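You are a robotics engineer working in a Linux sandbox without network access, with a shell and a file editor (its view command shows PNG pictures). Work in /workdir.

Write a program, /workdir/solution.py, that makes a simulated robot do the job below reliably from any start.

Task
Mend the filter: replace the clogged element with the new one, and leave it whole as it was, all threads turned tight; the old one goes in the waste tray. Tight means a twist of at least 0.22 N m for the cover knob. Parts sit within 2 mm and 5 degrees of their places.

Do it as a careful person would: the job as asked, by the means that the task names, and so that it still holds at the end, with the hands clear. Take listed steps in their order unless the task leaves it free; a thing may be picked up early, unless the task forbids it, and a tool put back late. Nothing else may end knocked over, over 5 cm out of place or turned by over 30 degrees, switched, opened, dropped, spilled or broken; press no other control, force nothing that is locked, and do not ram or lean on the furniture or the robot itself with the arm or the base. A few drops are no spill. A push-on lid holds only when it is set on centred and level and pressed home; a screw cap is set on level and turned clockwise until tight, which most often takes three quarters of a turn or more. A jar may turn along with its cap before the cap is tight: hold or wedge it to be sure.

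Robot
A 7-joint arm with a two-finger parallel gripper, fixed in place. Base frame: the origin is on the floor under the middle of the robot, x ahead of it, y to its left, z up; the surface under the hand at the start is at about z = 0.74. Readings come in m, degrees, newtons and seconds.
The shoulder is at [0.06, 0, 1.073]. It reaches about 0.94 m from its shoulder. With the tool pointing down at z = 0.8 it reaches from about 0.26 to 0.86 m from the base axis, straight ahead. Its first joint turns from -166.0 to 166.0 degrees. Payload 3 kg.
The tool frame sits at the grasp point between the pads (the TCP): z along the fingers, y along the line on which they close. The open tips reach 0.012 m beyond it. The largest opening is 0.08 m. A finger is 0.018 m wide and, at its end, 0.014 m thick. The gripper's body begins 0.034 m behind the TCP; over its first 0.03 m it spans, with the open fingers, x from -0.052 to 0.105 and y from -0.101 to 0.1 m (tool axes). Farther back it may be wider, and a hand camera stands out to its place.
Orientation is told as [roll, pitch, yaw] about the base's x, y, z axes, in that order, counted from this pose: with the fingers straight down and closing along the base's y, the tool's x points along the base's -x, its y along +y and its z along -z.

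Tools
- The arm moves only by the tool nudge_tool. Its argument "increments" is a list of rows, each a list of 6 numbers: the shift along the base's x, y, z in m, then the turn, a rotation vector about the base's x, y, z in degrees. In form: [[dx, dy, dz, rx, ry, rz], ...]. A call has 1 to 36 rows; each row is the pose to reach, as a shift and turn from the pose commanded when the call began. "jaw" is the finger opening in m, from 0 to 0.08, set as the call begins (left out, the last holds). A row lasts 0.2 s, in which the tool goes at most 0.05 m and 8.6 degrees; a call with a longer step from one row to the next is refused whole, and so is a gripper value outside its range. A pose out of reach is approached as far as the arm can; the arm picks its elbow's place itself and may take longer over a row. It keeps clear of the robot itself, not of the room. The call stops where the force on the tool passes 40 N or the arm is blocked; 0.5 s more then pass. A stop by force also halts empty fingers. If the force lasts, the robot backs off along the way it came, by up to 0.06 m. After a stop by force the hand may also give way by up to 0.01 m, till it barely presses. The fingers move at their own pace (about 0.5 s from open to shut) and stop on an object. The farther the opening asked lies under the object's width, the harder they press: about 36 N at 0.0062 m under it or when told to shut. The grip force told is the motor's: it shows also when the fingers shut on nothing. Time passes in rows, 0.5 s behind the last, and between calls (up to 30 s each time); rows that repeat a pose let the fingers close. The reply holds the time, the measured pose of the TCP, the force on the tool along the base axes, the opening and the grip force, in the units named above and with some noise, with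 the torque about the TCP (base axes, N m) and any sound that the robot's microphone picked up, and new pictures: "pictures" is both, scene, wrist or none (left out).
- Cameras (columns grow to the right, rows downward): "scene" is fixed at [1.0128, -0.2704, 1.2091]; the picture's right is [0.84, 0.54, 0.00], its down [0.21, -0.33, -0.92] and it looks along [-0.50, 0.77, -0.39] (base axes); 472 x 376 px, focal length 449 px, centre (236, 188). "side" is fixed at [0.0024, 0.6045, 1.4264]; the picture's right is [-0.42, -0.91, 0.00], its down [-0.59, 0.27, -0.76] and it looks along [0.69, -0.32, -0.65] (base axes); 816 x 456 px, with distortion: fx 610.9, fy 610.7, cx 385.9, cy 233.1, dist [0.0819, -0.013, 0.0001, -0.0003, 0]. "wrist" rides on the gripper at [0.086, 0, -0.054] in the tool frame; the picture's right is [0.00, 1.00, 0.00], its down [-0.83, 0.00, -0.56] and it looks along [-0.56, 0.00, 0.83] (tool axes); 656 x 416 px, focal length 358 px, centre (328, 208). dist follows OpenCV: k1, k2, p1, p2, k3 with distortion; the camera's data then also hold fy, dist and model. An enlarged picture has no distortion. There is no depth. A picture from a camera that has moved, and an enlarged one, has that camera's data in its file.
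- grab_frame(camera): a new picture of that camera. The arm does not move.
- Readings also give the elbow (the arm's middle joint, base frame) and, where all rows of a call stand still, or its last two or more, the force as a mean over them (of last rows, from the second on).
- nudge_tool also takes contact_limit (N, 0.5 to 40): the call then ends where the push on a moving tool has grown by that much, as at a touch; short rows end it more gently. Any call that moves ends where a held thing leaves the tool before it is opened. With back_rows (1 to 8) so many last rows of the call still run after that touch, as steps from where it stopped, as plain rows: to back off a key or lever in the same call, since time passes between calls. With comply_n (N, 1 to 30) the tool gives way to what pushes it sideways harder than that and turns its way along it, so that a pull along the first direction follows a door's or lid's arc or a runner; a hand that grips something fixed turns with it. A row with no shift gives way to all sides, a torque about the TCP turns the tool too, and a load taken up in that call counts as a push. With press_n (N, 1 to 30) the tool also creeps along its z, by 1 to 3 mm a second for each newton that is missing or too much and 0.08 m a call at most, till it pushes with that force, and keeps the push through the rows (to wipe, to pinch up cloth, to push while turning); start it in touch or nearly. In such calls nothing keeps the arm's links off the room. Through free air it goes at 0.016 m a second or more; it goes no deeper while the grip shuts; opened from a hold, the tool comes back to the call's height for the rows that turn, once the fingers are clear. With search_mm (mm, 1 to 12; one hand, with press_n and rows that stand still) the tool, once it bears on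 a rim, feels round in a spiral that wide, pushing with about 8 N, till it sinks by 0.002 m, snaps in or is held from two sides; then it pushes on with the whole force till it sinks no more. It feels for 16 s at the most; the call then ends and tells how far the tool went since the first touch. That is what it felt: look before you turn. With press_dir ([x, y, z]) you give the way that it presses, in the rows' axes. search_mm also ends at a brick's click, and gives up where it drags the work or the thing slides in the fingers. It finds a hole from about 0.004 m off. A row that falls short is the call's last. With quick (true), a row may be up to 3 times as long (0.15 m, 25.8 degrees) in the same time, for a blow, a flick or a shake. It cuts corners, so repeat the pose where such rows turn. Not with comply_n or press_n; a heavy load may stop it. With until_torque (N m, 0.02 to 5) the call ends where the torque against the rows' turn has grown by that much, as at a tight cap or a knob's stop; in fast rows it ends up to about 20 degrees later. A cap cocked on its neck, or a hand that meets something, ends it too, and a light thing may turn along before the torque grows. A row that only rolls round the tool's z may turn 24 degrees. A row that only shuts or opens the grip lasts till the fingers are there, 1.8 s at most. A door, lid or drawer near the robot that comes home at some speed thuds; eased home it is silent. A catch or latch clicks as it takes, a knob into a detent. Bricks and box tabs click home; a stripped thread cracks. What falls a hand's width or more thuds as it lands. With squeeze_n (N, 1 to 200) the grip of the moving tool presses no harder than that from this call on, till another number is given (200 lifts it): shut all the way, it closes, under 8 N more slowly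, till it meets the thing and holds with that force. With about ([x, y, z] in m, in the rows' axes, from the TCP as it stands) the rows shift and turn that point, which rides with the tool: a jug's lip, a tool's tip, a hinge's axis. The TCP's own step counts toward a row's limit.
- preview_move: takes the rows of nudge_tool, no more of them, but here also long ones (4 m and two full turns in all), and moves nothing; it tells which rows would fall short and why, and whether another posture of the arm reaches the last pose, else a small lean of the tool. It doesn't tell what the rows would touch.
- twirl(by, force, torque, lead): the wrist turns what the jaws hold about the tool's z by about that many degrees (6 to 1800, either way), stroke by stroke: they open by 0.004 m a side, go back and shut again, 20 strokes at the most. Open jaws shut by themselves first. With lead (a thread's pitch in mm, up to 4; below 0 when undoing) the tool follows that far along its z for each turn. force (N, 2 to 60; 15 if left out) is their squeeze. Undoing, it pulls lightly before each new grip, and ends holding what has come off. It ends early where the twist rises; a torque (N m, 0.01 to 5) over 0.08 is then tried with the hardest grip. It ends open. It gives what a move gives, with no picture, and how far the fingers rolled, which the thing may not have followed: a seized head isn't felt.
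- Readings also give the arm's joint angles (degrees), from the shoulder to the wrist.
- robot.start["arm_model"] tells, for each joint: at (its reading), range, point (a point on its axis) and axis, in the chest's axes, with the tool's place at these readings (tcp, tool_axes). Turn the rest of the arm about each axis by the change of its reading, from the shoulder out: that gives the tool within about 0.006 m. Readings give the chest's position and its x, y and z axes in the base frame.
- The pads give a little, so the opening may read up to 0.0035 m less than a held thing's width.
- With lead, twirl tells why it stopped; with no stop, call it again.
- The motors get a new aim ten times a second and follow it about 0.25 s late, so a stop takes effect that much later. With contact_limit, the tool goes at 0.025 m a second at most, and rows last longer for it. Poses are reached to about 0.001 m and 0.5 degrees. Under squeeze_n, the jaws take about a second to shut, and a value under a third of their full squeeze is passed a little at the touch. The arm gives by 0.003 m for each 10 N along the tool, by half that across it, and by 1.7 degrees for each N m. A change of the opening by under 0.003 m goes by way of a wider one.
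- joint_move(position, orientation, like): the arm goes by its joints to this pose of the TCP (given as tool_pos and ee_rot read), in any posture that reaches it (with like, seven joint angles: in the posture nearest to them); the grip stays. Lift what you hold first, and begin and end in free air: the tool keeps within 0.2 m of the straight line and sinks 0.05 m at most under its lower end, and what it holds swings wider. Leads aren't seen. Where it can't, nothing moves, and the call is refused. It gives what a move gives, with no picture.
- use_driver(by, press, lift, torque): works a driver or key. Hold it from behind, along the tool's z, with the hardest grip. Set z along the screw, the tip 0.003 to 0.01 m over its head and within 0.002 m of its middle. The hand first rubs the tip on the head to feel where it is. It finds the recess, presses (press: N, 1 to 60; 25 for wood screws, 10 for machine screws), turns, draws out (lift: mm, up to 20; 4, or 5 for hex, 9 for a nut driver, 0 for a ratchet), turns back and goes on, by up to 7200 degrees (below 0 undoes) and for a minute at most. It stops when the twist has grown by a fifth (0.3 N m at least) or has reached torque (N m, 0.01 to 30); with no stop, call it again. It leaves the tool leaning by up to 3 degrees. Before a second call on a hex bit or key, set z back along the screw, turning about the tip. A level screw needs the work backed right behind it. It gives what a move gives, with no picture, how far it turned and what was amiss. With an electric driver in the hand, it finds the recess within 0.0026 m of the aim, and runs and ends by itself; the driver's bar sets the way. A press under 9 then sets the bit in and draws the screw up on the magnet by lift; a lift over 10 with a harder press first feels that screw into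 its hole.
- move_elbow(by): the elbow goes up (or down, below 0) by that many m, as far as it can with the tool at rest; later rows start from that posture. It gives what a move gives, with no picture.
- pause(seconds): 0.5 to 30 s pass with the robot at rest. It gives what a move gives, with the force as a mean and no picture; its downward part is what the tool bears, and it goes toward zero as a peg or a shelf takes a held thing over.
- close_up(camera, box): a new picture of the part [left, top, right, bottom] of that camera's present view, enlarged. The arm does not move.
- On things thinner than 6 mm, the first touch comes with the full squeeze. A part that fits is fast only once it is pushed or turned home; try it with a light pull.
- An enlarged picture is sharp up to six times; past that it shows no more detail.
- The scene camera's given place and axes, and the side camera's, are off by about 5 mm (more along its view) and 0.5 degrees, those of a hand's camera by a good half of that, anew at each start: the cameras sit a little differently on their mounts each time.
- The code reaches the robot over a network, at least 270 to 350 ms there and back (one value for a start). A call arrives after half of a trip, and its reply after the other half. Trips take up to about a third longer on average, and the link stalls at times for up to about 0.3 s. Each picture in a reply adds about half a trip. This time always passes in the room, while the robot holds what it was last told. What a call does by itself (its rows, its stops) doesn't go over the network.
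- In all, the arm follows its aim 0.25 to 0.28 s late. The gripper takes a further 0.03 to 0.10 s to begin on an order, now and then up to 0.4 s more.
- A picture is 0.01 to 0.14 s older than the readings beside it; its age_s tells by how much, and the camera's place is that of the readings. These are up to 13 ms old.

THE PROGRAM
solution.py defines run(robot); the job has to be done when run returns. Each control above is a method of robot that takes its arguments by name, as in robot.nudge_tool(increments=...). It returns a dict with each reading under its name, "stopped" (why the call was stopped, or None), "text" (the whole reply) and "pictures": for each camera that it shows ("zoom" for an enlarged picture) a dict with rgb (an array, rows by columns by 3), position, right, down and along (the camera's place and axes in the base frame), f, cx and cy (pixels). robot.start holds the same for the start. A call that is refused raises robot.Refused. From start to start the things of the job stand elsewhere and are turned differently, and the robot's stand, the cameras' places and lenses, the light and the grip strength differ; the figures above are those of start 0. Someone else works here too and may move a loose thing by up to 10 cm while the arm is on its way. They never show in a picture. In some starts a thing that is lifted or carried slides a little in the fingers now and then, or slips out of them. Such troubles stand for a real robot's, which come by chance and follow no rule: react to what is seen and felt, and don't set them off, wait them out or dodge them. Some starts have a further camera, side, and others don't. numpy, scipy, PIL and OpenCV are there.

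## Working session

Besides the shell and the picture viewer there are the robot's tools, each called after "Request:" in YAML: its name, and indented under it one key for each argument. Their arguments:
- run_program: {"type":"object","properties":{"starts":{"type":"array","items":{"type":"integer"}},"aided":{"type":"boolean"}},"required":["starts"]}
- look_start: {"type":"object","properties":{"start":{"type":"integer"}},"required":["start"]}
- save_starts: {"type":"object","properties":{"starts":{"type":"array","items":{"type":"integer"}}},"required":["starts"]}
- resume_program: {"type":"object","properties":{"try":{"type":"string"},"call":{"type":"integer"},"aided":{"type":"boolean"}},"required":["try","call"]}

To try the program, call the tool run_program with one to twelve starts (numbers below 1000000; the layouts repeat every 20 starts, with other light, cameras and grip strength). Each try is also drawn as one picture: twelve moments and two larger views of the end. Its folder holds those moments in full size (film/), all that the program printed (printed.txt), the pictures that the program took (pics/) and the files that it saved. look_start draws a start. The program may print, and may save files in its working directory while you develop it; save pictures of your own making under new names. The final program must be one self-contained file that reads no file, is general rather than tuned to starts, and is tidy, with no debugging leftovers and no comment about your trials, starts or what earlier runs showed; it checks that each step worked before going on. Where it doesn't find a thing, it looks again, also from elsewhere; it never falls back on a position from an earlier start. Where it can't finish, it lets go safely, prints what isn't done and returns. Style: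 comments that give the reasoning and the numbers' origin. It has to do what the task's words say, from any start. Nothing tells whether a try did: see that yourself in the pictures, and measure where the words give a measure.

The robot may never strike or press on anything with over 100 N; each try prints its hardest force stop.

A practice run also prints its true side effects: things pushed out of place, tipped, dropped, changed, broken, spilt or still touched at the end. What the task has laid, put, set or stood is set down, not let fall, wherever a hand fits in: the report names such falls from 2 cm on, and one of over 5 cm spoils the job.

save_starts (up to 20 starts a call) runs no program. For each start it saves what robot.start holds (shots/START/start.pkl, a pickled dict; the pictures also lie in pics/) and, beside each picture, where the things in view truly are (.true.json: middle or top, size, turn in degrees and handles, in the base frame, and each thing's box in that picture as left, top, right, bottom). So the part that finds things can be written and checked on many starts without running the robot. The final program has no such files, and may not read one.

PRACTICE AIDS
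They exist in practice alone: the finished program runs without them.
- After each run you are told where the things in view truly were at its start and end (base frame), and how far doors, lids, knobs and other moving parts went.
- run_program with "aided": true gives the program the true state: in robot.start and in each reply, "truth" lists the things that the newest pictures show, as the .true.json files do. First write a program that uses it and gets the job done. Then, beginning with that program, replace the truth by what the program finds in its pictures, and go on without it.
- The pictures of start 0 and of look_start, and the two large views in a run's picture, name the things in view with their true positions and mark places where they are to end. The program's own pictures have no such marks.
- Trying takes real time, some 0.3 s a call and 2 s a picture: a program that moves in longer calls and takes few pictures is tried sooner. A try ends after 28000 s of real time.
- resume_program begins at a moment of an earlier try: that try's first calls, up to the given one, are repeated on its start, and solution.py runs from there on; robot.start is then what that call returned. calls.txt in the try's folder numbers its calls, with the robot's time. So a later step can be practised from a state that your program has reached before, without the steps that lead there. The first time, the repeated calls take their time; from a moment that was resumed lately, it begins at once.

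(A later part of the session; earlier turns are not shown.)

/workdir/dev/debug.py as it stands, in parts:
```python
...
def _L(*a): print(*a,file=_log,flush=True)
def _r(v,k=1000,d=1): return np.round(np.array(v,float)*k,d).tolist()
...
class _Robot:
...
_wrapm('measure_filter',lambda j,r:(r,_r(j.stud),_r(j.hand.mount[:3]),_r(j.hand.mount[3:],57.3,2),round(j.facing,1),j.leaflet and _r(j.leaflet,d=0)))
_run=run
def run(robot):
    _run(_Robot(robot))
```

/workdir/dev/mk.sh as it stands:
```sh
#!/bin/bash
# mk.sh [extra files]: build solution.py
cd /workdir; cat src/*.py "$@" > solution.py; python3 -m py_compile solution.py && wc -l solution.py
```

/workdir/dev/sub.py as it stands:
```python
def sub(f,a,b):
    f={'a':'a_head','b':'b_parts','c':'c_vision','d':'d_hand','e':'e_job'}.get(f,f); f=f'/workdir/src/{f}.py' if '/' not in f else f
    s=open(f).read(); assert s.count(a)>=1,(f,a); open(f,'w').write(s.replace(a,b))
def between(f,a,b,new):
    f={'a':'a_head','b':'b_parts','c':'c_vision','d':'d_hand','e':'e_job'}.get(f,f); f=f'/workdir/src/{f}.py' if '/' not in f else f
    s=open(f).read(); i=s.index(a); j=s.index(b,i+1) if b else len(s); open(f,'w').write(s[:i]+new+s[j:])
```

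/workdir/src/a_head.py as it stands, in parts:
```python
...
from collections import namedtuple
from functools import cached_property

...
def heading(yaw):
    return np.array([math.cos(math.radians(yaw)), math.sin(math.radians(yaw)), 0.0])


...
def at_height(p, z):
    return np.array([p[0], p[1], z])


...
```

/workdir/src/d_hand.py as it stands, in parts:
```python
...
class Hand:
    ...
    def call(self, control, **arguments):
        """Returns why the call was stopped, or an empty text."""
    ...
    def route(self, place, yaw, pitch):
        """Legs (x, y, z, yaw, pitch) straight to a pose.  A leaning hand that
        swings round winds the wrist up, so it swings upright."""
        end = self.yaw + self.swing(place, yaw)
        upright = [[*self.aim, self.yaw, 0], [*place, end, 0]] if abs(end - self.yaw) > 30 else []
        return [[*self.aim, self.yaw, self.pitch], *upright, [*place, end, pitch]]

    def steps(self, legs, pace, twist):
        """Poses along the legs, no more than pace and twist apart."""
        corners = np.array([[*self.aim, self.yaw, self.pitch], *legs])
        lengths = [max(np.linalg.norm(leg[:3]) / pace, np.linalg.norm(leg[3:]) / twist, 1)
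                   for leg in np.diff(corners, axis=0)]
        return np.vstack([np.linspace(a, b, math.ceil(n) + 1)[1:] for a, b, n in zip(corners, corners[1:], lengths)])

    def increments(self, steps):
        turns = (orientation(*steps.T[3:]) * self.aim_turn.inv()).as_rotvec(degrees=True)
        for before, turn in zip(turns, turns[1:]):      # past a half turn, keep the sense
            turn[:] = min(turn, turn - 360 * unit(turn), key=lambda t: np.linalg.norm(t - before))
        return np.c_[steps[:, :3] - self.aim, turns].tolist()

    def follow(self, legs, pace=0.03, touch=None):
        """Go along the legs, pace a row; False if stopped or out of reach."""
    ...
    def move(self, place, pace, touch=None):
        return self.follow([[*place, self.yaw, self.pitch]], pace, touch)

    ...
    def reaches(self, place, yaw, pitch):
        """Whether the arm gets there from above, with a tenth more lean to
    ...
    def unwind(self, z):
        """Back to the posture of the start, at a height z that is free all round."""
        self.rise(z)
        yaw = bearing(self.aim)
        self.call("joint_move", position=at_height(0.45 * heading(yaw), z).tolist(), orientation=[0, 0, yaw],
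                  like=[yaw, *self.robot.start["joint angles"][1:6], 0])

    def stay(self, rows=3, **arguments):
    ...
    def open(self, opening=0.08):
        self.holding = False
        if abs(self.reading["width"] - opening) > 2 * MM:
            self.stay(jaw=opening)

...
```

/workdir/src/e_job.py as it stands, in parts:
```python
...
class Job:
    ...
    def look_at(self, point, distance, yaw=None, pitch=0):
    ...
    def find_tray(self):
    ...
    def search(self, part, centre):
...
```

```bash
cd /workdir; cat > dev/unw.py <<'EOF'


def run(robot):
    import pickle
    r = _Robot(robot); r.start = dict(robot.start)
    job = Job(r); _st['job'] = job
    r.start = dict(r.start); r.start['joint angles'] = [5.7, -34.84, 0.74, 152.58, 0.47, 62.27, 6.08]
    r.start['arm_model'] = dict(range=[[-164.0, 164.0]] * 6 + [[-209.0, 119.0]])
    job.stud = np.array([0.59, -0.05, 0.74]); job.tray = (np.array([0.755, -0.341, 0.74]), 152.6)
    job.find_tray()
    print(job.tray, job.hand.reading['joint angles'])
EOF
dev/mk.sh dev/debug.py dev/unw.py; sed -n '305,312p' runs/029_start32/calls.txt; wc -l runs/029_start32/calls.txt; grep -n "77[0-9]\.[0-9] s" runs/029_start32/calls.txt
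```

```text
1408 solution.py
304 runs/029_start32/calls.txt
276:276 770.7 s nudge_tool
277:277 773.6 s nudge_tool
278:278 774.8 s move_elbow
279:279 775.2 s grab_frame
280:280 777.1 s nudge_tool
281:281 778.3 s move_elbow
282:282 778.7 s grab_frame
```

Request:
resume_program:
  try: "029_start32"
  call: 279
  aided: true

```text
start 32: the program crashed; ended at 770 s after 1 calls; force stops 1, the hardest at 40 N; side effects: none; picture: runs/030_start32/film.png
truly, at the start (base frame, m): new element middle [0.598, 0.195, 0.763], turned -99.0 degrees; filter cover middle [0.59, -0.05, 0.794], turned -90.0 degrees; cover knob middle [0.59, -0.05, 0.833], turned -90.0 degrees; waste tray inside top [0.751, -0.347, 0.744], turned -112.0 degrees
truly, at the end (base frame, m): new element middle [0.598, 0.195, 0.763], turned -99.0 degrees; filter cover middle [0.288, -0.055, 0.764], turned -97.0 degrees; cover knob middle [0.479, 0.07, 0.755], turned 88.0 degrees; clogged element middle [0.59, -0.05, 0.777], turned -90.0 degrees; waste tray inside top [0.751, -0.347, 0.744], turned -112.0 degrees; filter leaflet middle [0.876, -0.015, 0.873], turned -84.0 degrees; waste tray middle [0.751, -0.347, 0.755], turned -112.0 degrees
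Traceback (most recent call last):
  File "solution.py", line 1407, in run
    job.find_tray()
    ~~~~~~~~~~~~~^^
  File "solution.py", line 1388, in f
    r=g(self,*a,**k); _L('<',name,show(self,r)); return r
  File "solution.py", line 900, in find_tray
    for view in self.search_views(start):
                ~~~~~~~~~~~~~~~~~^^^^^^^
  File "solution.py", line 856, in search_views
    yield self.look_at(spot, 0.32, self.facing + swing)
          ~~~~~~~~~~~~^^^^^^^^^^^^^^^^^^^^^^^^^^^^^^^^^
  File "solution.py", line 845, in look_at
    if not self.travel(place, yaw, pitch) and "at its end" in self.hand.reading["text"]:
           ~~~~~~~~~~~^^^^^^^^^^^^^^^^^^^
  File "solution.py", line 834, in travel
    return hand.follow(steps)
           ~~~~~~~~~~~^^^^^^^
  File "solution.py", line 640, in follow
    stopped = self.call("nudge_tool", increments=rows, **({"contact_limit": touch} if touch else {}))
  File "solution.py", line 590, in call
    self.reading = getattr(self.robot, control)(**arguments)
                   ~~~~~~~~~~~~~~~~~~~~~~~~~~~~^^^^^^^^^^^^^
  File "solution.py", line 1359, in f
    r=getattr(s.r,name)(**k); s.n+=1
Refused: row 1 steps farther than a row can; nothing moved
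```

```bash
cd /workdir; python3 - <<'EOF'
import sys; sys.path.insert(0,'dev')
from sub import *
sub('d','''        return np.c_[steps[:, :3] - self.aim, turns].tolist()
''','''        rows = np.c_[steps[:, :3] - self.aim, turns]
        # A move that fell short may leave the hand askew, and the first row too long.
        lead_in = np.linspace(0, rows[0], math.ceil(np.linalg.norm(turns[0]) / 8), endpoint=False)[1:]
        return np.vstack([lead_in, rows]).tolist()
''')
sub('d','''        self.call("joint_move", position=at_height(0.45 * heading(yaw), z).tolist(), orientation=[0, 0, yaw],
                  like=[yaw, *self.robot.start["joint angles"][1:6], 0])
''','''        with suppress(self.robot.Refused):      # the posture then stays as it is
            self.call("joint_move", position=at_height(0.45 * heading(yaw), z).tolist(), orientation=[0, 0, yaw],
                      like=[yaw, *self.robot.start["joint angles"][1:6], 0])
''')
sub('a','from functools','from contextlib import suppress\nfrom functools')
EOF
cat > dev/unw.py <<'EOF'


def run(robot):
    r = _Robot(robot)
    job = Job(r); _st['job'] = job; hand = job.hand
    job.stud = np.array([0.59, -0.05, 0.74]); job.tray = (np.array([0.66, -0.35, 0.74]), 152.6)
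    hand.call('joint_move', position=[0.39, -0.176, 1.0], orientation=[0, -33, 0.8], like=[114, -17, -146, 150, 143, 15, -177])
    hand.move(np.array([0.39, -0.176, 0.8]), 0.02)
    print('reaches', hand.reaches(np.array([0.4506, -0.0509, 0.764]), -134.8, 55))
    hand.follow(hand.route(np.array([0.447, -0.0509, 0.8]), -134.8, 55))
    print(hand.reading['joint angles'])
    job.look_at(np.array([0.45, -0.05, 0.764]), 0.18)
    job.find_tray()
    print(job.tray, job.hand.reading['joint angles'])
EOF
dev/mk.sh dev/debug.py dev/unw.py
```

```text
1416 solution.py
```

Request:
run_program:
  starts: [32]
  aided: true

```text
start 32: the program ran to its end; ended at 39 s after 14 calls; force stops 0; side effects: none; picture: runs/031_start32/film.png
truly, at the start (base frame, m): new element middle [0.598, 0.195, 0.763], turned -99.0 degrees; filter cover middle [0.59, -0.05, 0.794], turned -90.0 degrees; cover knob middle [0.59, -0.05, 0.833], turned -90.0 degrees; waste tray inside top [0.751, -0.347, 0.744], turned -112.0 degrees
truly, at the end (base frame, m): new element middle [0.598, 0.195, 0.763], turned -99.0 degrees; filter cover middle [0.59, -0.05, 0.794], turned -90.0 degrees; cover knob middle [0.59, -0.05, 0.833], turned -90.0 degrees; waste tray inside top [0.751, -0.347, 0.744], turned -112.0 degrees; waste tray middle [0.751, -0.347, 0.755], turned -112.0 degrees
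reaches False
[76.8, -73.6, -108.7, 140.3, 123.6, -13.9, -42.5]
(array([ 0.75573653, -0.34355283,  0.74      ]), 68.20709991455078) [-19.1, 22.4, -15.5, 104.3, 7.3, 54.2, -37.8]
```

```bash
cd /workdir; cut -c1-330 runs/031_start32/log.txt
```

```text
   #1 joint 0 {'position': [0.39, -0.176, 1.0], 'orientation': [0, -33, 0.8], 'like': [114, -17, -146, 150, 143, 15, -177]} 5.6 [390.5, -176.6, 999.8] [0.3, -33.0, 0.6] F [-0.1, -0.1, -0.8] w 0.0803   [37, -36, -58, 146, 141, -27, -174]
   #2 nudge 10  8.4 [388.9, -174.9, 800.3] [-0.3, -32.9, 1.0] F [0.4, -0.4, 1.1] w 0.0803   [101, -18, -133, 150, 147, 12, -184]
   #3 preview short would fall short: row 15 (row 15: joint 5, 6 at its end (1 is at the shoulder); short by 0.002 m and 4.0 degrees; another posture of the arm reaches the last pose)
   #4 nudge 19  13.5 [422.2, -102.8, 799.3] [-0.3, 0.1, -76.6] F [0.3, 0.1, 0.2] w 0.0803   
   #5 nudge 18  18.0 [447.5, -52.4, 801.2] [0.4, 54.9, -134.2] F [0.5, -0.4, 0.3] w 0.0803   [77, -74, -109, 140, 124, -14, -42]
   #6 nudge 6  20.1 [447.0, -50.7, 888.2] [0.1, 54.9, -134.5] F [0.0, -0.8, 0.8] w 0.0803   [71, -69, -95, 143, 133, -20, -41]
   #7 nudge 18  23.0 [446.2, -51.9, 893.3] [1.0, 8.7, -134.4] F [0.5, -0.4, 0.3] w 0.0803  ['out of reach, approached as far as the arm can: row 10 (row 10: joint 5, 6 at its end (1 is at the shoulder); short by 0.003 m and 3.0 degrees)'] [125, -20, -130, 129, 164, -33, -40]
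   #8 nudge 15  24.1 [445.9, -52.2, 892.9] [0.9, 8.7, -134.5] F [-1.2, -0.1, 0.1] w 0.0803  ['out of reach, approached as far as the arm can: row 1 (row 1: joint 5, 6 at its end (1 is at the shoulder); short by 0.014 m and 1.0 degrees)'] [125, -20, -130, 129, 164, -33, -40]
   #9 joint 0 {'position': [0.44694780339405754, -0.05232266278800136, 1.105], 'orientation': [0, 0, -6.6770311806916505], 'like': [-6.6770311806916505, -37.0, 1.1, 148.1, 0.7, 68.9, 0]} 29.1 [446.9, -52.4, 1105.0] [-0.1, -0.1, -6.7] F [-0.1, 0.5, 0.5] w 0.0803   [-4, -29, -3, 143, -2, 66, 0]
   #10 nudge 11  32.2 [451.5, -49.4, 890.1] [0.1, 0.4, -0.1] F [-0.7, -0.7, -0.7] w 0.0803   
> find_tray #11 wall 24
   #12 nudge 15  36.6 [596.0, -350.0, 970.5] [0.2, 0.1, 0.1] F [0.5, -0.3, 0.0] w 0.0803   
   #13 move_ 0 {'by': 0.3} 37.8 [596.0, -350.1, 970.0] [0.0, 0.0, 0.0] F [-0.3, -0.7, 0.2] w 0.0803  ['out of reach, approached as far as the arm can: row 1'] [-19, 22, -16, 104, 7, 54, -38]
< find_tray (array([ 0.75573653, -0.34355283,  0.74      ]), 68.20709991455078)
```

```bash
cd /workdir; python3 - <<'EOF'
import sys; sys.path.insert(0,'dev')
from sub import *
sub('dev/debug.py',"_run=run\n","""_to=tray_outline
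def tray_outline(view,bench):
    b=_to(view,bench); t=_st['truth'].get('waste tray')
    _L('  tray',b and (_r(b[0]),round(b[1]%180),_r(b[2])),t and (_r(t['centre']),t['yaw']%180)); return b
_run=run
""")
EOF
dev/mk.sh dev/debug.py dev/inject.py
```

```text
1432 solution.py
```

Request:
run_program:
  starts: [30,33,34,36,38,39,40,43,51,52,55,57]
  aided: true

```text
start 30: the program ran to its end; ended at 363 s after 79 calls; force stops 0; side effects: filter knob on the floor; picture: runs/032_start30/film.png
truly, at the start (base frame, m): new element middle [0.39, 0.612, 0.763], turned 103.0 degrees; filter cover middle [0.488, 0.488, 0.794], turned -45.0 degrees; cover knob middle [0.488, 0.488, 0.833], turned -45.0 degrees; waste tray inside top [0.655, 0.227, 0.744], turned -47.0 degrees
truly, at the end (base frame, m): new element middle [0.39, 0.612, 0.763], turned 103.0 degrees; filter cover middle [0.488, 0.488, 0.794], turned -45.0 degrees; cover knob middle [0.581, -0.642, 0.018], turned 117.0 degrees; waste tray inside top [0.655, 0.227, 0.744], turned -47.0 degrees; waste tray middle [0.655, 0.227, 0.755], turned -47.0 degrees
Done: find the filter, the new element and the tray.
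The knob slipped out of the fingers; looking for it.
Stopped, as the knob wasn't found. Not done: undo the knob; take the cover off; put the clogged element in the tray; fit the new element; fit the cover; screw the knob on; turn the knob tight; see that the clogged element is still in the tray.

start 33: the program ran to its end; ended at 1168 s after 490 calls; force stops 0; side effects: none; picture: runs/032_start33/film.png
truly, at the start (base frame, m): new element middle [0.041, 0.622, 0.763], turned -176.0 degrees; filter cover middle [0.2, 0.59, 0.794], turned 0.0 degrees; cover knob middle [0.2, 0.59, 0.833], turned 0.0 degrees; waste tray inside top [0.505, 0.595, 0.744], turned 32.0 degrees
truly, at the end (base frame, m): new element middle [0.2, 0.59, 0.777], turned -161.0 degrees; filter cover middle [0.2, 0.59, 0.794], turned -179.0 degrees; cover knob middle [0.2, 0.59, 0.833], turned -136.0 degrees; clogged element middle [0.505, 0.597, 0.767], turned -40.0 degrees; waste tray inside top [0.505, 0.595, 0.744], turned 32.0 degrees; waste tray middle [0.505, 0.595, 0.755], turned 32.0 degrees
Done: find the filter, the new element and the tray.
Done: undo the knob.
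The cover slipped out of the fingers; looking for it.
The cover slipped out of the fingers; looking for it.
Done: take the cover off.
Done: put the clogged element in the tray.
Done: fit the new element.
The cover slipped out of the fingers; looking for it.
Done: fit the cover.
Done: screw the knob on.
The knob holds 0.30 N m.
Done: turn the knob tight.
Done: see that the clogged element is still in the tray.

start 34: the program ran to its end; ended at 1133 s after 450 calls; force stops 1, the hardest at 40 N; side effects: none; picture: runs/032_start34/film.png
truly, at the start (base frame, m): new element middle [0.184, 0.673, 0.763], turned 27.0 degrees; filter cover middle [0.452, 0.453, 0.794], turned -45.0 degrees; cover knob middle [0.452, 0.453, 0.833], turned -45.0 degrees; waste tray inside top [0.585, 0.232, 0.744], turned -17.0 degrees
truly, at the end (base frame, m): new element middle [0.453, 0.453, 0.777], turned 27.0 degrees; filter cover middle [0.453, 0.453, 0.794], turned -45.0 degrees; cover knob middle [0.452, 0.453, 0.833], turned 54.0 degrees; clogged element middle [0.587, 0.232, 0.767], turned -112.0 degrees; waste tray inside top [0.585, 0.232, 0.744], turned -17.0 degrees; waste tray middle [0.585, 0.232, 0.755], turned -17.0 degrees; filter leaflet middle [0.734, 0.575, 0.873], turned -48.0 degrees
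Done: find the filter, the new element and the tray.
The knob slipped out of the fingers; looking for it.
The knob slipped out of the fingers; looking for it.
Done: undo the knob.
Done: take the cover off.
The clogged element slipped out of the fingers; looking for it.
Done: put the clogged element in the tray.
Done: fit the new element.
Done: fit the cover.
Done: screw the knob on.
The knob holds 0.24 N m.
Done: turn the knob tight.
Done: see that the clogged element is still in the tray.

start 36: the program ran to its end; ended at 1106 s after 437 calls; force stops 0; side effects: none; picture: runs/032_start36/film.png
truly, at the start (base frame, m): new element middle [0.053, 0.659, 0.763], turned 175.0 degrees; filter cover middle [0.2, 0.64, 0.794], turned 0.0 degrees; cover knob middle [0.2, 0.64, 0.833], turned 0.0 degrees; waste tray inside top [0.476, 0.64, 0.744], turned -13.0 degrees
truly, at the end (base frame, m): new element middle [0.201, 0.64, 0.777], turned 175.0 degrees; filter cover middle [0.2, 0.64, 0.794], turned 0.0 degrees; cover knob middle [0.2, 0.64, 0.833], turned 53.0 degrees; clogged element middle [0.477, 0.642, 0.767], turned -37.0 degrees; waste tray inside top [0.476, 0.64, 0.744], turned -13.0 degrees; waste tray middle [0.476, 0.64, 0.755], turned -13.0 degrees
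Done: find the filter, the new element and the tray.
Done: undo the knob.
Done: take the cover off.
Done: put the clogged element in the tray.
The new element slipped out of the fingers; looking for it.
Done: fit the new element.
Done: fit the cover.
The knob slipped out of the fingers; looking for it.
The knob slipped out of the fingers; looking for it.
Done: screw the knob on.
The knob holds 0.26 N m.
Done: turn the knob tight.
Done: see that the clogged element is still in the tray.

start 38: the program ran to its end; ended at 941 s after 272 calls; force stops 6, the hardest at 47 N; side effects: none; picture: runs/032_start38/film.png
truly, at the start (base frame, m): new element middle [0.462, 0.591, 0.763], turned -82.0 degrees; filter cover middle [0.523, 0.382, 0.794], turned -45.0 degrees; cover knob middle [0.523, 0.382, 0.833], turned -45.0 degrees; waste tray inside top [0.78, 0.126, 0.744], turned -19.0 degrees
truly, at the end (base frame, m): new element middle [0.462, 0.591, 0.763], turned -82.0 degrees; filter cover middle [-0.061, 0.813, 0.765], turned -66.0 degrees; cover knob middle [0.623, 0.256, 0.755], turned 42.0 degrees; clogged element middle [0.523, 0.382, 0.777], turned -45.0 degrees; waste tray inside top [0.78, 0.126, 0.744], turned -19.0 degrees
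Done: find the filter, the new element and the tray.
The knob slipped out of the fingers; looking for it.
The knob slipped out of the fingers; looking for it.
The knob slipped out of the fingers; looking for it.
Done: undo the knob.
The cover slipped out of the fingers; looking for it.
Stopped, as the cover is out of reach. Not done: take the cover off; put the clogged element in the tray; fit the new element; fit the cover; screw the knob on; turn the knob tight; see that the clogged element is still in the tray.

start 39: the program ran to its end; ended at 1024 s after 270 calls; force stops 2, the hardest at 55 N; side effects: none; picture: runs/032_start39/film.png
truly, at the start (base frame, m): new element middle [0.598, 0.224, 0.763], turned 1.0 degrees; filter cover middle [0.59, -0.05, 0.794], turned -90.0 degrees; cover knob middle [0.59, -0.05, 0.833], turned -90.0 degrees; waste tray inside top [0.637, -0.292, 0.744], turned -58.0 degrees; waste tray middle [0.637, -0.292, 0.755], turned -58.0 degrees
truly, at the end (base frame, m): new element middle [0.598, 0.224, 0.763], turned 1.0 degrees; filter cover middle [0.311, 0.668, 0.766], turned -116.0 degrees; cover knob middle [0.451, -0.131, 0.755], turned 31.0 degrees; clogged element middle [0.59, -0.05, 0.777], turned -90.0 degrees; waste tray inside top [0.637, -0.292, 0.744], turned -58.0 degrees
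Done: find the filter, the new element and the tray.
The knob slipped out of the fingers; looking for it.
Done: undo the knob.
The cover slipped out of the fingers; looking for it.
Stopped, as the cover wasn't found. Not done: take the cover off; put the clogged element in the tray; fit the new element; fit the cover; screw the knob on; turn the knob tight; see that the clogged element is still in the tray.

start 40: the program ran to its end; ended at 952 s after 379 calls; force stops 0; side effects: none; picture: runs/032_start40/film.png
truly, at the start (base frame, m): new element middle [0.515, 0.57, 0.763], turned -135.0 degrees; filter cover middle [0.559, 0.417, 0.794], turned -45.0 degrees; cover knob middle [0.559, 0.417, 0.833], turned -45.0 degrees; waste tray inside top [0.696, 0.264, 0.744], turned -63.0 degrees; waste tray middle [0.696, 0.264, 0.755], turned -63.0 degrees
truly, at the end (base frame, m): new element middle [0.558, 0.417, 0.777], turned -135.0 degrees; filter cover middle [0.558, 0.417, 0.794], turned -46.0 degrees; cover knob middle [0.559, 0.417, 0.833], turned -90.0 degrees; clogged element middle [0.696, 0.266, 0.767], turned -70.0 degrees; waste tray inside top [0.696, 0.264, 0.744], turned -63.0 degrees; waste tray middle [0.696, 0.264, 0.755], turned -63.0 degrees; filter leaflet middle [0.854, 0.537, 0.873], turned -43.0 degrees
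Done: find the filter, the new element and the tray.
Done: undo the knob.
Done: take the cover off.
Done: put the clogged element in the tray.
Done: fit the new element.
Done: fit the cover.
Done: screw the knob on.
The knob holds 0.23 N m.
Done: turn the knob tight.
Done: see that the clogged element is still in the tray.

start 43: the program ran to its end; ended at 965 s after 380 calls; force stops 0; side effects: none; picture: runs/032_start43/film.png
truly, at the start (base frame, m): new element middle [0.574, 0.167, 0.763], turned 96.0 degrees; filter cover middle [0.59, -0.05, 0.794], turned -90.0 degrees; cover knob middle [0.59, -0.05, 0.833], turned -90.0 degrees; waste tray inside top [0.659, -0.381, 0.744], turned -59.0 degrees
truly, at the end (base frame, m): new element middle [0.59, -0.05, 0.777], turned 97.0 degrees; filter cover middle [0.59, -0.051, 0.794], turned -119.0 degrees; cover knob middle [0.59, -0.05, 0.833], turned 133.0 degrees; clogged element middle [0.663, -0.382, 0.767], turned -120.0 degrees; waste tray inside top [0.659, -0.381, 0.744], turned -59.0 degrees; waste tray middle [0.659, -0.381, 0.755], turned -59.0 degrees
Done: find the filter, the new element and the tray.
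Done: undo the knob.
The cover slipped out of the fingers; looking for it.
Done: take the cover off.
Done: put the clogged element in the tray.
Done: fit the new element.
Done: fit the cover.
Done: screw the knob on.
The knob holds 0.22 N m.
Done: turn the knob tight.
Done: see that the clogged element is still in the tray.

start 51: the program ran to its end; ended at 365 s after 82 calls; force stops 0; side effects: filter knob on the floor; picture: runs/032_start51/film.png
truly, at the start (base frame, m): new element middle [0.329, 0.589, 0.763], turned 75.0 degrees; filter cover middle [0.488, 0.417, 0.794], turned -45.0 degrees; cover knob middle [0.488, 0.417, 0.833], turned -45.0 degrees; waste tray inside top [0.818, 0.319, 0.744], turned -50.0 degrees
truly, at the end (base frame, m): new element middle [0.329, 0.589, 0.763], turned 75.0 degrees; filter cover middle [0.488, 0.417, 0.794], turned -45.0 degrees; cover knob middle [-0.028, -4.398, 0.018], turned 80.0 degrees; waste tray inside top [0.818, 0.319, 0.744], turned -50.0 degrees
Done: find the filter, the new element and the tray.
The knob slipped out of the fingers; looking for it.
Stopped, as the knob wasn't found. Not done: undo the knob; take the cover off; put the clogged element in the tray; fit the new element; fit the cover; screw the knob on; turn the knob tight; see that the clogged element is still in the tray.

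start 52: the program ran to its end; ended at 931 s after 347 calls; force stops 3, the hardest at 40 N; side effects: none; picture: runs/032_start52/film.png
truly, at the start (base frame, m): new element middle [0.598, 0.194, 0.763], turned -99.0 degrees; filter cover middle [0.59, -0.05, 0.794], turned -90.0 degrees; cover knob middle [0.59, -0.05, 0.833], turned -90.0 degrees; waste tray inside top [0.751, -0.347, 0.744], turned -112.0 degrees
truly, at the end (base frame, m): new element middle [0.59, -0.051, 0.777], turned -104.0 degrees; filter cover middle [0.59, -0.05, 0.794], turned -90.0 degrees; cover knob middle [0.59, -0.05, 0.833], turned -47.0 degrees; clogged element middle [0.733, -0.335, 0.767], turned -115.0 degrees; waste tray inside top [0.751, -0.347, 0.744], turned -112.0 degrees; waste tray middle [0.751, -0.347, 0.755], turned -112.0 degrees; filter leaflet middle [0.876, -0.015, 0.873], turned -84.0 degrees
Done: find the filter, the new element and the tray.
Done: undo the knob.
Done: take the cover off.
Done: put the clogged element in the tray.
Done: fit the new element.
Done: fit the cover.
Done: screw the knob on.
The knob holds 0.26 N m.
Done: turn the knob tight.
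Done: see that the clogged element is still in the tray.

start 55: the program ran to its end; ended at 1065 s after 403 calls; force stops 1, the hardest at 40 N; side effects: none; picture: runs/032_start55/film.png
truly, at the start (base frame, m): new element middle [0.472, 0.41, 0.763], turned 32.0 degrees; filter cover middle [0.594, 0.453, 0.794], turned -45.0 degrees; cover knob middle [0.594, 0.453, 0.833], turned -45.0 degrees; waste tray inside top [0.826, 0.173, 0.744], turned -51.0 degrees
truly, at the end (base frame, m): new element middle [0.594, 0.453, 0.777], turned 143.0 degrees; filter cover middle [0.594, 0.453, 0.794], turned -90.0 degrees; cover knob middle [0.594, 0.453, 0.833], turned -49.0 degrees; clogged element middle [0.802, 0.168, 0.767], turned -78.0 degrees; waste tray inside top [0.826, 0.173, 0.744], turned -51.0 degrees; waste tray middle [0.826, 0.173, 0.755], turned -51.0 degrees
Done: find the filter, the new element and the tray.
Done: undo the knob.
Done: take the cover off.
Done: put the clogged element in the tray.
The new element slipped out of the fingers; looking for it.
The new element slipped out of the fingers; looking for it.
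The new element slipped out of the fingers; looking for it.
Done: fit the new element.
Done: fit the cover.
Done: screw the knob on.
The knob holds 0.24 N m.
Done: turn the knob tight.
Done: see that the clogged element is still in the tray.

start 57: the program ran to its end; ended at 661 s after 137 calls; force stops 0; side effects: filter bell on the floor; picture: runs/032_start57/film.png
truly, at the start (base frame, m): new element middle [0.537, 0.654, 0.763], turned 8.0 degrees; filter cover middle [0.488, 0.488, 0.794], turned -45.0 degrees; cover knob middle [0.488, 0.488, 0.833], turned -45.0 degrees; waste tray inside top [0.715, 0.336, 0.744], turned -69.0 degrees
truly, at the end (base frame, m): new element middle [0.537, 0.654, 0.763], turned 8.0 degrees; filter cover middle [0.511, 0.307, 0.024], turned -106.0 degrees; cover knob middle [0.331, 0.613, 0.755], turned -2.0 degrees; clogged element middle [0.488, 0.488, 0.777], turned -45.0 degrees; waste tray inside top [0.715, 0.336, 0.744], turned -69.0 degrees
Done: find the filter, the new element and the tray.
Done: undo the knob.
The cover slipped out of the fingers; looking for it.
Stopped, as the cover wasn't found. Not done: take the cover off; put the clogged element in the tray; fit the new element; fit the cover; screw the knob on; turn the knob tight; see that the clogged element is still in the tray.
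```

```bash
cd /workdir; for s in 30 51 57 38 39; do echo "=== $s"; grep -n -B3 -A2 "left the tool\|INJECTED" runs/032_start$s/log.txt | cut -c1-200; done; grep -n "passed its limit\|blocked" runs/032_start3[89]/log.txt | cut -c1-250
```

```text
=== 30
61-   #40 nudge 12  245.8 [532.5, 431.1, 844.8] [-0.2, 0.1, -153.7] F [-0.5, 0.6, 0.1] w 0.0356   
62-   #41 nudge 3 {'jaw': 0.0456} 247.2 [546.3, 413.6, 825.1] [-0.2, 0.0, -171.8] F [-0.9, 1.5, 0.3] w 0.0457   
63-   #42 nudge 3 {'jaw': 0} 249.7 [546.2, 413.6, 825.2] [-0.2, 0.0, -171.6] F [0.6, -0.5, -0.6] w 0.0  ['heard: thud, thud'] 
64:INJECTED drop of knob row 12 of 25
65-  now ([551.0, -582.0, 18.0], 90)
66-   #44 nudge 3 {'jaw': np.float64(0.056400000000000006)} 252.1 [546.2, 413.6, 825.2] [-0.2, 0.0, -171.6] F [-0.2, -0.2, -0.5] w 0.056   
=== 51
63-   #42 nudge 3  247.7 [514.3, 385.7, 879.0] [0.0, -0.4, -93.7] F [0.0, 0.6, -0.8] w 0.0354   
64-   #43 nudge 3 {'jaw': 0.0454} 249.1 [545.0, 346.2, 836.9] [0.0, -0.4, -92.7] F [0.8, 0.1, 0.8] w 0.0455   
65-   #44 nudge 3 {'jaw': 0} 251.6 [544.8, 346.1, 836.7] [0.0, -0.5, -92.4] F [0.2, 0.1, 0.2] w 0.0004  ['heard: thud, thud, thud'] 
66:INJECTED drop of knob row 3 of 13
67-  now ([441.0, -1701.0, 18.0], 90)
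68-   #46 nudge 3 {'jaw': np.float64(0.056400000000000006)} 253.9 [544.8, 346.1, 836.7] [0.0, -0.5, -92.4] F [-0.4, -0.4, -0.3] w 0.0558   
=== 57
91-   #61 nudge 6  281.9 [512.8, 412.7, 853.0] [0.1, 0.0, 45.6] F [-0.2, 1.0, -0.8] w 0.0593   
92-   #62 nudge 3 {'jaw': 0.0693} 283.9 [525.6, 376.9, 826.5] [0.1, 0.2, 45.7] F [-0.8, 0.1, 0.1] w 0.0695  ['heard: thud, thud'] 
93-   #63 nudge 3 {'jaw': 0} 285.7 [525.6, 377.0, 826.4] [0.1, 0.2, 45.7] F [0.0, 1.2, -0.2] w 0.0   
94:INJECTED drop of cover row 6 of 13
95-  now ([511.0, 307.0, 24.0], 180)
96-   #65 nudge 3 {'jaw': 0.08} 288.1 [525.6, 377.0, 826.4] [0.1, 0.2, 45.7] F [-0.3, -0.4, 0.5] w 0.0801   
=== 38
97-   #60 nudge 10  321.3 [556.7, 338.8, 864.8] [0.1, 0.0, -138.3] F [-0.6, 0.2, 0.2] w 0.0344   
98-   #61 nudge 3 {'jaw': 0.0444} 322.7 [570.7, 321.7, 840.2] [0.0, -0.2, -155.9] F [0.8, 0.3, 0.9] w 0.0445   
99-   #62 nudge 3 {'jaw': 0} 324.7 [569.9, 321.6, 839.1] [0.0, -0.2, -155.8] F [-0.2, 0.3, 0.2] w 0.0001   
100:INJECTED drop of knob row 10 of 14
101-  now ([513.0, 267.0, 756.0], 48)
102-   #64 nudge 3 {'jaw': np.float64(0.056400000000000006)} 326.8 [569.9, 321.6, 839.1] [0.0, -0.2, -155.8] F [-0.6, 0.3, 0.9] w 0.056   
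--
140-   #90 nudge 19  381.9 [576.6, 257.9, 799.7] [-0.1, 0.3, 171.1] F [0.6, 0.9, -0.4] w 0.0351   
141-   #91 nudge 3 {'jaw': 0.0451} 383.4 [599.1, 256.8, 784.5] [-5.7, -5.1, 154.3] F [0.0, 0.2, 0.5] w 0.045   [-28, 55, 53, 112, -54, 42, -99]
142-   #92 nudge 3 {'jaw': 0} 385.0 [599.3, 257.0, 785.2] [-6.0, -5.0, 154.5] F [0.3, -0.8, 0.6] w 0.0002   
143:INJECTED drop of knob row 19 of 26
144-  now ([576.0, 258.0, 755.0], 0)
145-   #94 nudge 3 {'jaw': np.float64(0.056400000000000006)} 387.3 [599.3, 257.0, 785.1] [-6.0, -5.0, 154.5] F [0.8, -0.5, -0.8] w 0.0559   
--
211-   #141 nudge 3  468.1 [492.9, 407.9, 889.9] [-0.1, 0.2, 45.1] F [-0.2, -0.5, -1.0] w 0.0593   
212-   #142 nudge 3 {'jaw': 0.0693} 469.5 [460.9, 433.8, 860.5] [-0.1, 0.2, 45.1] F [0.3, -0.1, -0.4] w 0.0691   
213-   #143 nudge 3 {'jaw': 0} 471.3 [460.9, 433.8, 860.0] [0.0, 0.2, 45.1] F [0.4, 0.1, 0.4] w 0.0   
214:INJECTED drop of cover row 3 of 13
215-  now ([-61.0, 813.0, 765.0], 119)
216-   #145 nudge 3 {'jaw': 0.08} 473.6 [460.9, 433.8, 860.0] [0.0, 0.2, 45.1] F [0.8, -0.2, -0.6] w 0.0799   
=== 39
64-   #41 nudge 12  258.8 [581.9, 23.7, 851.4] [0.1, -0.1, 161.8] F [0.1, -0.1, -0.2] w 0.0354   
65-   #42 nudge 3 {'jaw': 0.0454} 260.3 [578.5, 45.8, 821.4] [0.3, 0.1, 143.3] F [-0.8, 0.2, 0.4] w 0.0454   
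66-   #43 nudge 3 {'jaw': 0} 262.0 [578.0, 46.1, 821.6] [0.3, 0.1, 143.5] F [0.7, 0.4, 0.6] w 0.0   
67:INJECTED drop of knob row 12 of 25
68-  now ([325.0, 96.0, 755.0], 180)
69-   #45 nudge 3 {'jaw': np.float64(0.056400000000000006)} 264.5 [578.0, 46.1, 821.6] [0.3, 0.1, 143.5] F [0.8, 0.1, 0.9] w 0.0569   
--
229-   #169 nudge 5  487.3 [581.1, -18.8, 888.8] [0.0, 0.1, 18.0] F [0.3, 0.0, 0.1] w 0.0594   
230-   #170 nudge 3 {'jaw': 0.0694} 488.8 [569.7, 14.4, 861.8] [-0.1, 0.1, 36.3] F [0.3, 0.1, -0.2] w 0.0692   
231-   #171 nudge 3 {'jaw': 0} 490.7 [569.6, 14.4, 861.7] [0.0, 0.0, 36.1] F [-0.1, 0.0, 0.7] w 0.0002   
232:INJECTED drop of cover row 5 of 19
233-  now ([311.0, 668.0, 766.0], 129)
234-   #173 nudge 3 {'jaw': 0.08} 493.1 [569.6, 14.4, 861.7] [0.0, 0.0, 36.1] F [0.5, 0.1, 0.3] w 0.0799   
runs/032_start38/log.txt:366:   #216 nudge 15  803.4 [-39.8, 771.2, 890.3] [0.5, -0.6, 94.3] F [3.0, -4.8, 2.1] w 0.0799 stopped in row 15: the force on the tool passed its limit at  
runs/032_start38/log.txt:370:   #219 nudge 20  807.9 [-39.5, 769.8, 888.7] [0.8, -1.4, 92.2] F [0.8, -0.5, 0.3] w 0.0799 stopped in row 5: the force on the tool passed its limit at   
runs/032_start38/log.txt:403:   #235 nudge 12  893.0 [-58.2, 778.0, 888.2] [-1.3, -1.1, 159.2] F [1.6, -1.9, 0.2] w 0.0799 stopped in row 12: the force on the tool passed its limit at  
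runs/032_start38/log.txt:407:   #238 nudge 19  896.9 [-58.1, 778.7, 888.6] [-0.6, -1.7, 159.1] F [0.9, -0.3, 1.0] w 0.0799 stopped in row 2: the force on the tool passed its limit at   
runs/032_start38/log.txt:415:   #241 nudge 3  922.7 [-55.4, 783.9, 884.2] [-2.9, -3.0, 161.2] F [2.8, -2.9, -0.5] w 0.0799 stopped in row 3: the force on the tool passed its limit at   
runs/032_start38/log.txt:425:   #245 nudge 23  928.3 [-54.8, 786.3, 888.7] [-2.3, -3.4, 159.9] F [-1.1, -0.6, -1.5] w 0.0799 stopped in row 3: the force on the tool passed its limit at   
runs/032_start39/log.txt:391:   #257 nudge 12  948.6 [324.2, 639.4, 894.5] [-0.2, -0.1, 112.2] F [-0.1, 0.2, -0.5] w 0.0799 stopped in row 11: the force on the tool passed its limit at  
runs/032_start39/log.txt:397:   #260 nudge 19  955.6 [313.8, 642.8, 888.1] [1.3, -2.1, 63.8] F [-0.5, 1.2, -0.5] w 0.0799 stopped in row 13: the force on the tool passed its limit at  
```

View /workdir/runs/032_start38/film.png

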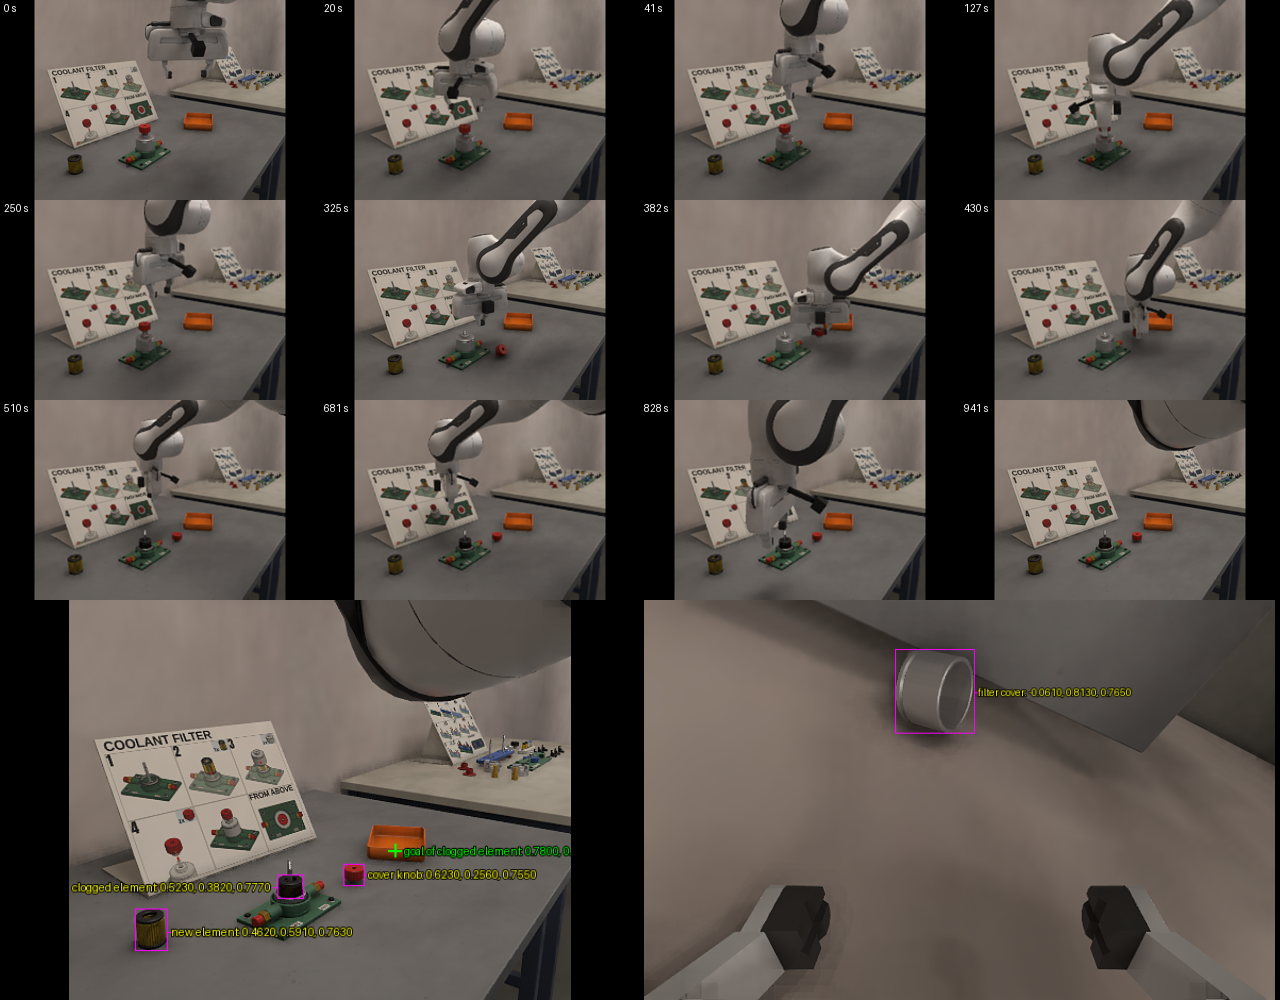

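```bash
cd /workdir; cat > dev/slips.py <<'EOF'
import glob,re,sys
for f in sorted(sum((glob.glob(f'runs/{p}_*/log.txt') for p in sys.argv[1:]),[])):
    L=open(f).read().split('\n'); pr=open(f.replace('log','printed')).read()
    for i,l in enumerate(L):
        if l.startswith('> search') and not any('INJECTED' in x for x in L[i-4:i]):
            prev=[x for x in L[max(0,i-5):i] if x.startswith('   #')]
            if any(re.search(r'w 0\.0(0\d*)? |left the',x) for x in prev):
                ctx=[x for x in L[:i] if x.startswith('>')][-1]
                res=next((x for x in L[i:] if x.startswith('< search')),'LOST')
                print(f[5:-8],ctx[:34],'|',l[9:50],'->',res[9:])
                for x in prev[-3:-1]: print('      ',re.sub(r'F \[.*?\]','',x)[:170])
EOF
python3 dev/slips.py 015 016 028 029 032
```

```text
015_start0 > set_down [459.1, 317.8, 739.4] 4 | knob [507.7, 365.4, 869.4] #38 wall 379 -> [514.2, 374.1, 756.1] tilt 0.2@159
          #36 nudge 1  232.7 [558.6, 416.8, 875.0] [-0.1, 0.0, -104.8]  w 0.0357   
          #37 nudge 18  237.8 [507.6, 365.1, 874.7] [0.1, -0.1, 147.0]  w 0.0002 stopped in row 18: the held thing left the tool; the command ['heard: thud'] 
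015_start1 > set_down [449.9, -49.8, 740.2] 0 | knob [489.7, -49.9, 869.7] #43 wall 379 -> 
          #41 nudge 19  240.6 [518.3, -49.8, 881.4] [-0.2, 0.0, 108.3]  w 0.035   
          #42 nudge 18  243.3 [489.5, -48.9, 880.1] [-0.2, -0.2, 61.8]  w 0.0 stopped in row 9: the held thing left the tool; the commande ['heard: thud'] 
015_start15 > plan_grip cover [594.1, 453.1, 7 | cover [593.3, 453.7, 845.9] #65 wall 441 -> [594.3, 453.3, 794.3] tilt 0.1@-55
          #62 nudge 5 {'jaw': 0, 'squeeze_n': 30} 283.5 [594.0, 453.4, 804.5] [-0.3, -0.3, 45.2]  w 0.0591   
          #64 nudge 6 {'contact_limit': 12} 287.4 [593.7, 453.6, 854.9] [-0.2, -0.3, 45.2]  w 0.0 stopped in row 5: the held thing left the tool; the commande  
015_start15 > lower_onto_stud cover #164 wall  | cover [445.4, 531.0, 879.8] #166 wall 653 -> [431.3, 525.5, 763.7] tilt 1.3@-157
          #165 nudge 7  469.4 [445.2, 530.3, 889.8] [0.0, 0.2, 45.6]  w 0.0 stopped in row 7: the held thing left the tool; the commande  
015_start4 > plan_grip cover [593.1, 310.7, 7 | cover [593.1, 310.3, 846.8] #63 wall 410 -> [593.5, 310.4, 793.8] tilt 0.5@-55
          #60 nudge 5 {'jaw': 0, 'squeeze_n': 30} 273.8 [592.4, 310.4, 803.9] [0.0, -0.2, 45.0]  w 0.0592   
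          #62 nudge 6 {'contact_limit': 12} 277.8 [592.3, 309.9, 856.4] [0.0, -0.2, 45.1]  w 0.0001 stopped in row 5: the held thing left the tool; the commande  
015_start4 > lower_onto_stud cover #162 wall  | cover [599.2, 149.0, 877.9] #164 wall 614 -> [680.6, 61.4, 763.8] tilt 179.6@-154
          #163 nudge 7  450.9 [598.8, 149.0, 887.0] [-0.1, -0.2, 45.1]  w 0.0 stopped in row 7: the held thing left the tool; the commande  
015_start6 > lower_onto_stud cover #153 wall  | cover [590.6, -150.9, 878.0] #156 wall 62 -> [369.3, -33.7, 759.1] tilt 178.8@154
          #154 nudge 7  467.5 [478.9, -30.3, 889.1] [-0.2, 0.1, 0.1]  w 0.0593   
          #155 nudge 6  470.0 [590.1, -151.6, 888.2] [0.1, 0.3, 0.2]  w 0.0171 stopped in row 6: the held thing left the tool; the commande ['heard: thud'] 
015_start6 > set_down [450.1, 10.2, 739.4] -9 | cover [450.3, 1.8, 793.0] #228 wall 866 -> [436.2, 76.2, 769.5] tilt 89.8@-63
          #226 nudge 17  674.4 [461.7, 6.5, 800.2] [-0.2, -0.2, -39.1]  w 0.0591   
          #227 nudge 17  677.2 [450.1, 2.5, 799.8] [-0.1, 0.9, -89.7]  w 0.0163 stopped in row 10: the held thing left the tool; the command  
016_start14 > set_down [296.8, 410.9, 738.9] - | knob [295.0, 411.7, 784.6] #43 wall 251 -> [288.1, 407.5, 759.9] tilt 125.5@17
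          #41 nudge 1  262.5 [452.9, 452.9, 879.0] [0.0, -0.4, -84.3]  w 0.0357   
          #42 nudge 11  266.4 [294.9, 411.0, 791.2] [0.2, -0.1, -90.4]  w 0.0 stopped in row 11: the held thing left the tool; the command  
028_start104 > set_down [439.0, 268.6, 739.1] - | knob [439.8, 268.8, 788.0] #40 wall 297 -> [503.1, 285.9, 754.6] tilt 0.5@22
          #38 nudge 1  242.7 [592.1, 310.2, 878.7] [0.2, 0.3, -112.8]  w 0.0355   
          #39 nudge 11  246.1 [439.4, 267.4, 794.3] [0.2, 0.1, -89.8]  w 0.0 stopped in row 11: the held thing left the tool; the command  
029_start20 > set_down [396.1, 425.1, 739.6] 4 | cover [396.5, 424.7, 784.8] #141 wall 475 -> 
          #139 nudge 1  435.6 [558.1, 418.3, 890.1] [-0.1, 0.0, 44.7]  w 0.0592   
          #140 nudge 12  439.4 [396.0, 423.9, 794.8] [-0.1, -0.1, 44.9]  w 0.0063 stopped in row 12: the held thing left the tool; the command  
032_start38 > unscrew #30 wall 68 | knob [522.8, 381.8, 863.7] #36 wall 283 -> [523.2, 382.2, 840.2] tilt 0.5@28
          #34 nudge 5 {'jaw': 0, 'squeeze_n': 30} 235.6 [522.9, 382.1, 853.5] [0.3, -0.2, -93.6]  w 0.0356   
          #35 nudge 2 {'contact_limit': 12} 237.0 [522.8, 381.8, 870.7] [0.0, -0.4, -93.6]  w 0.0002   
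```

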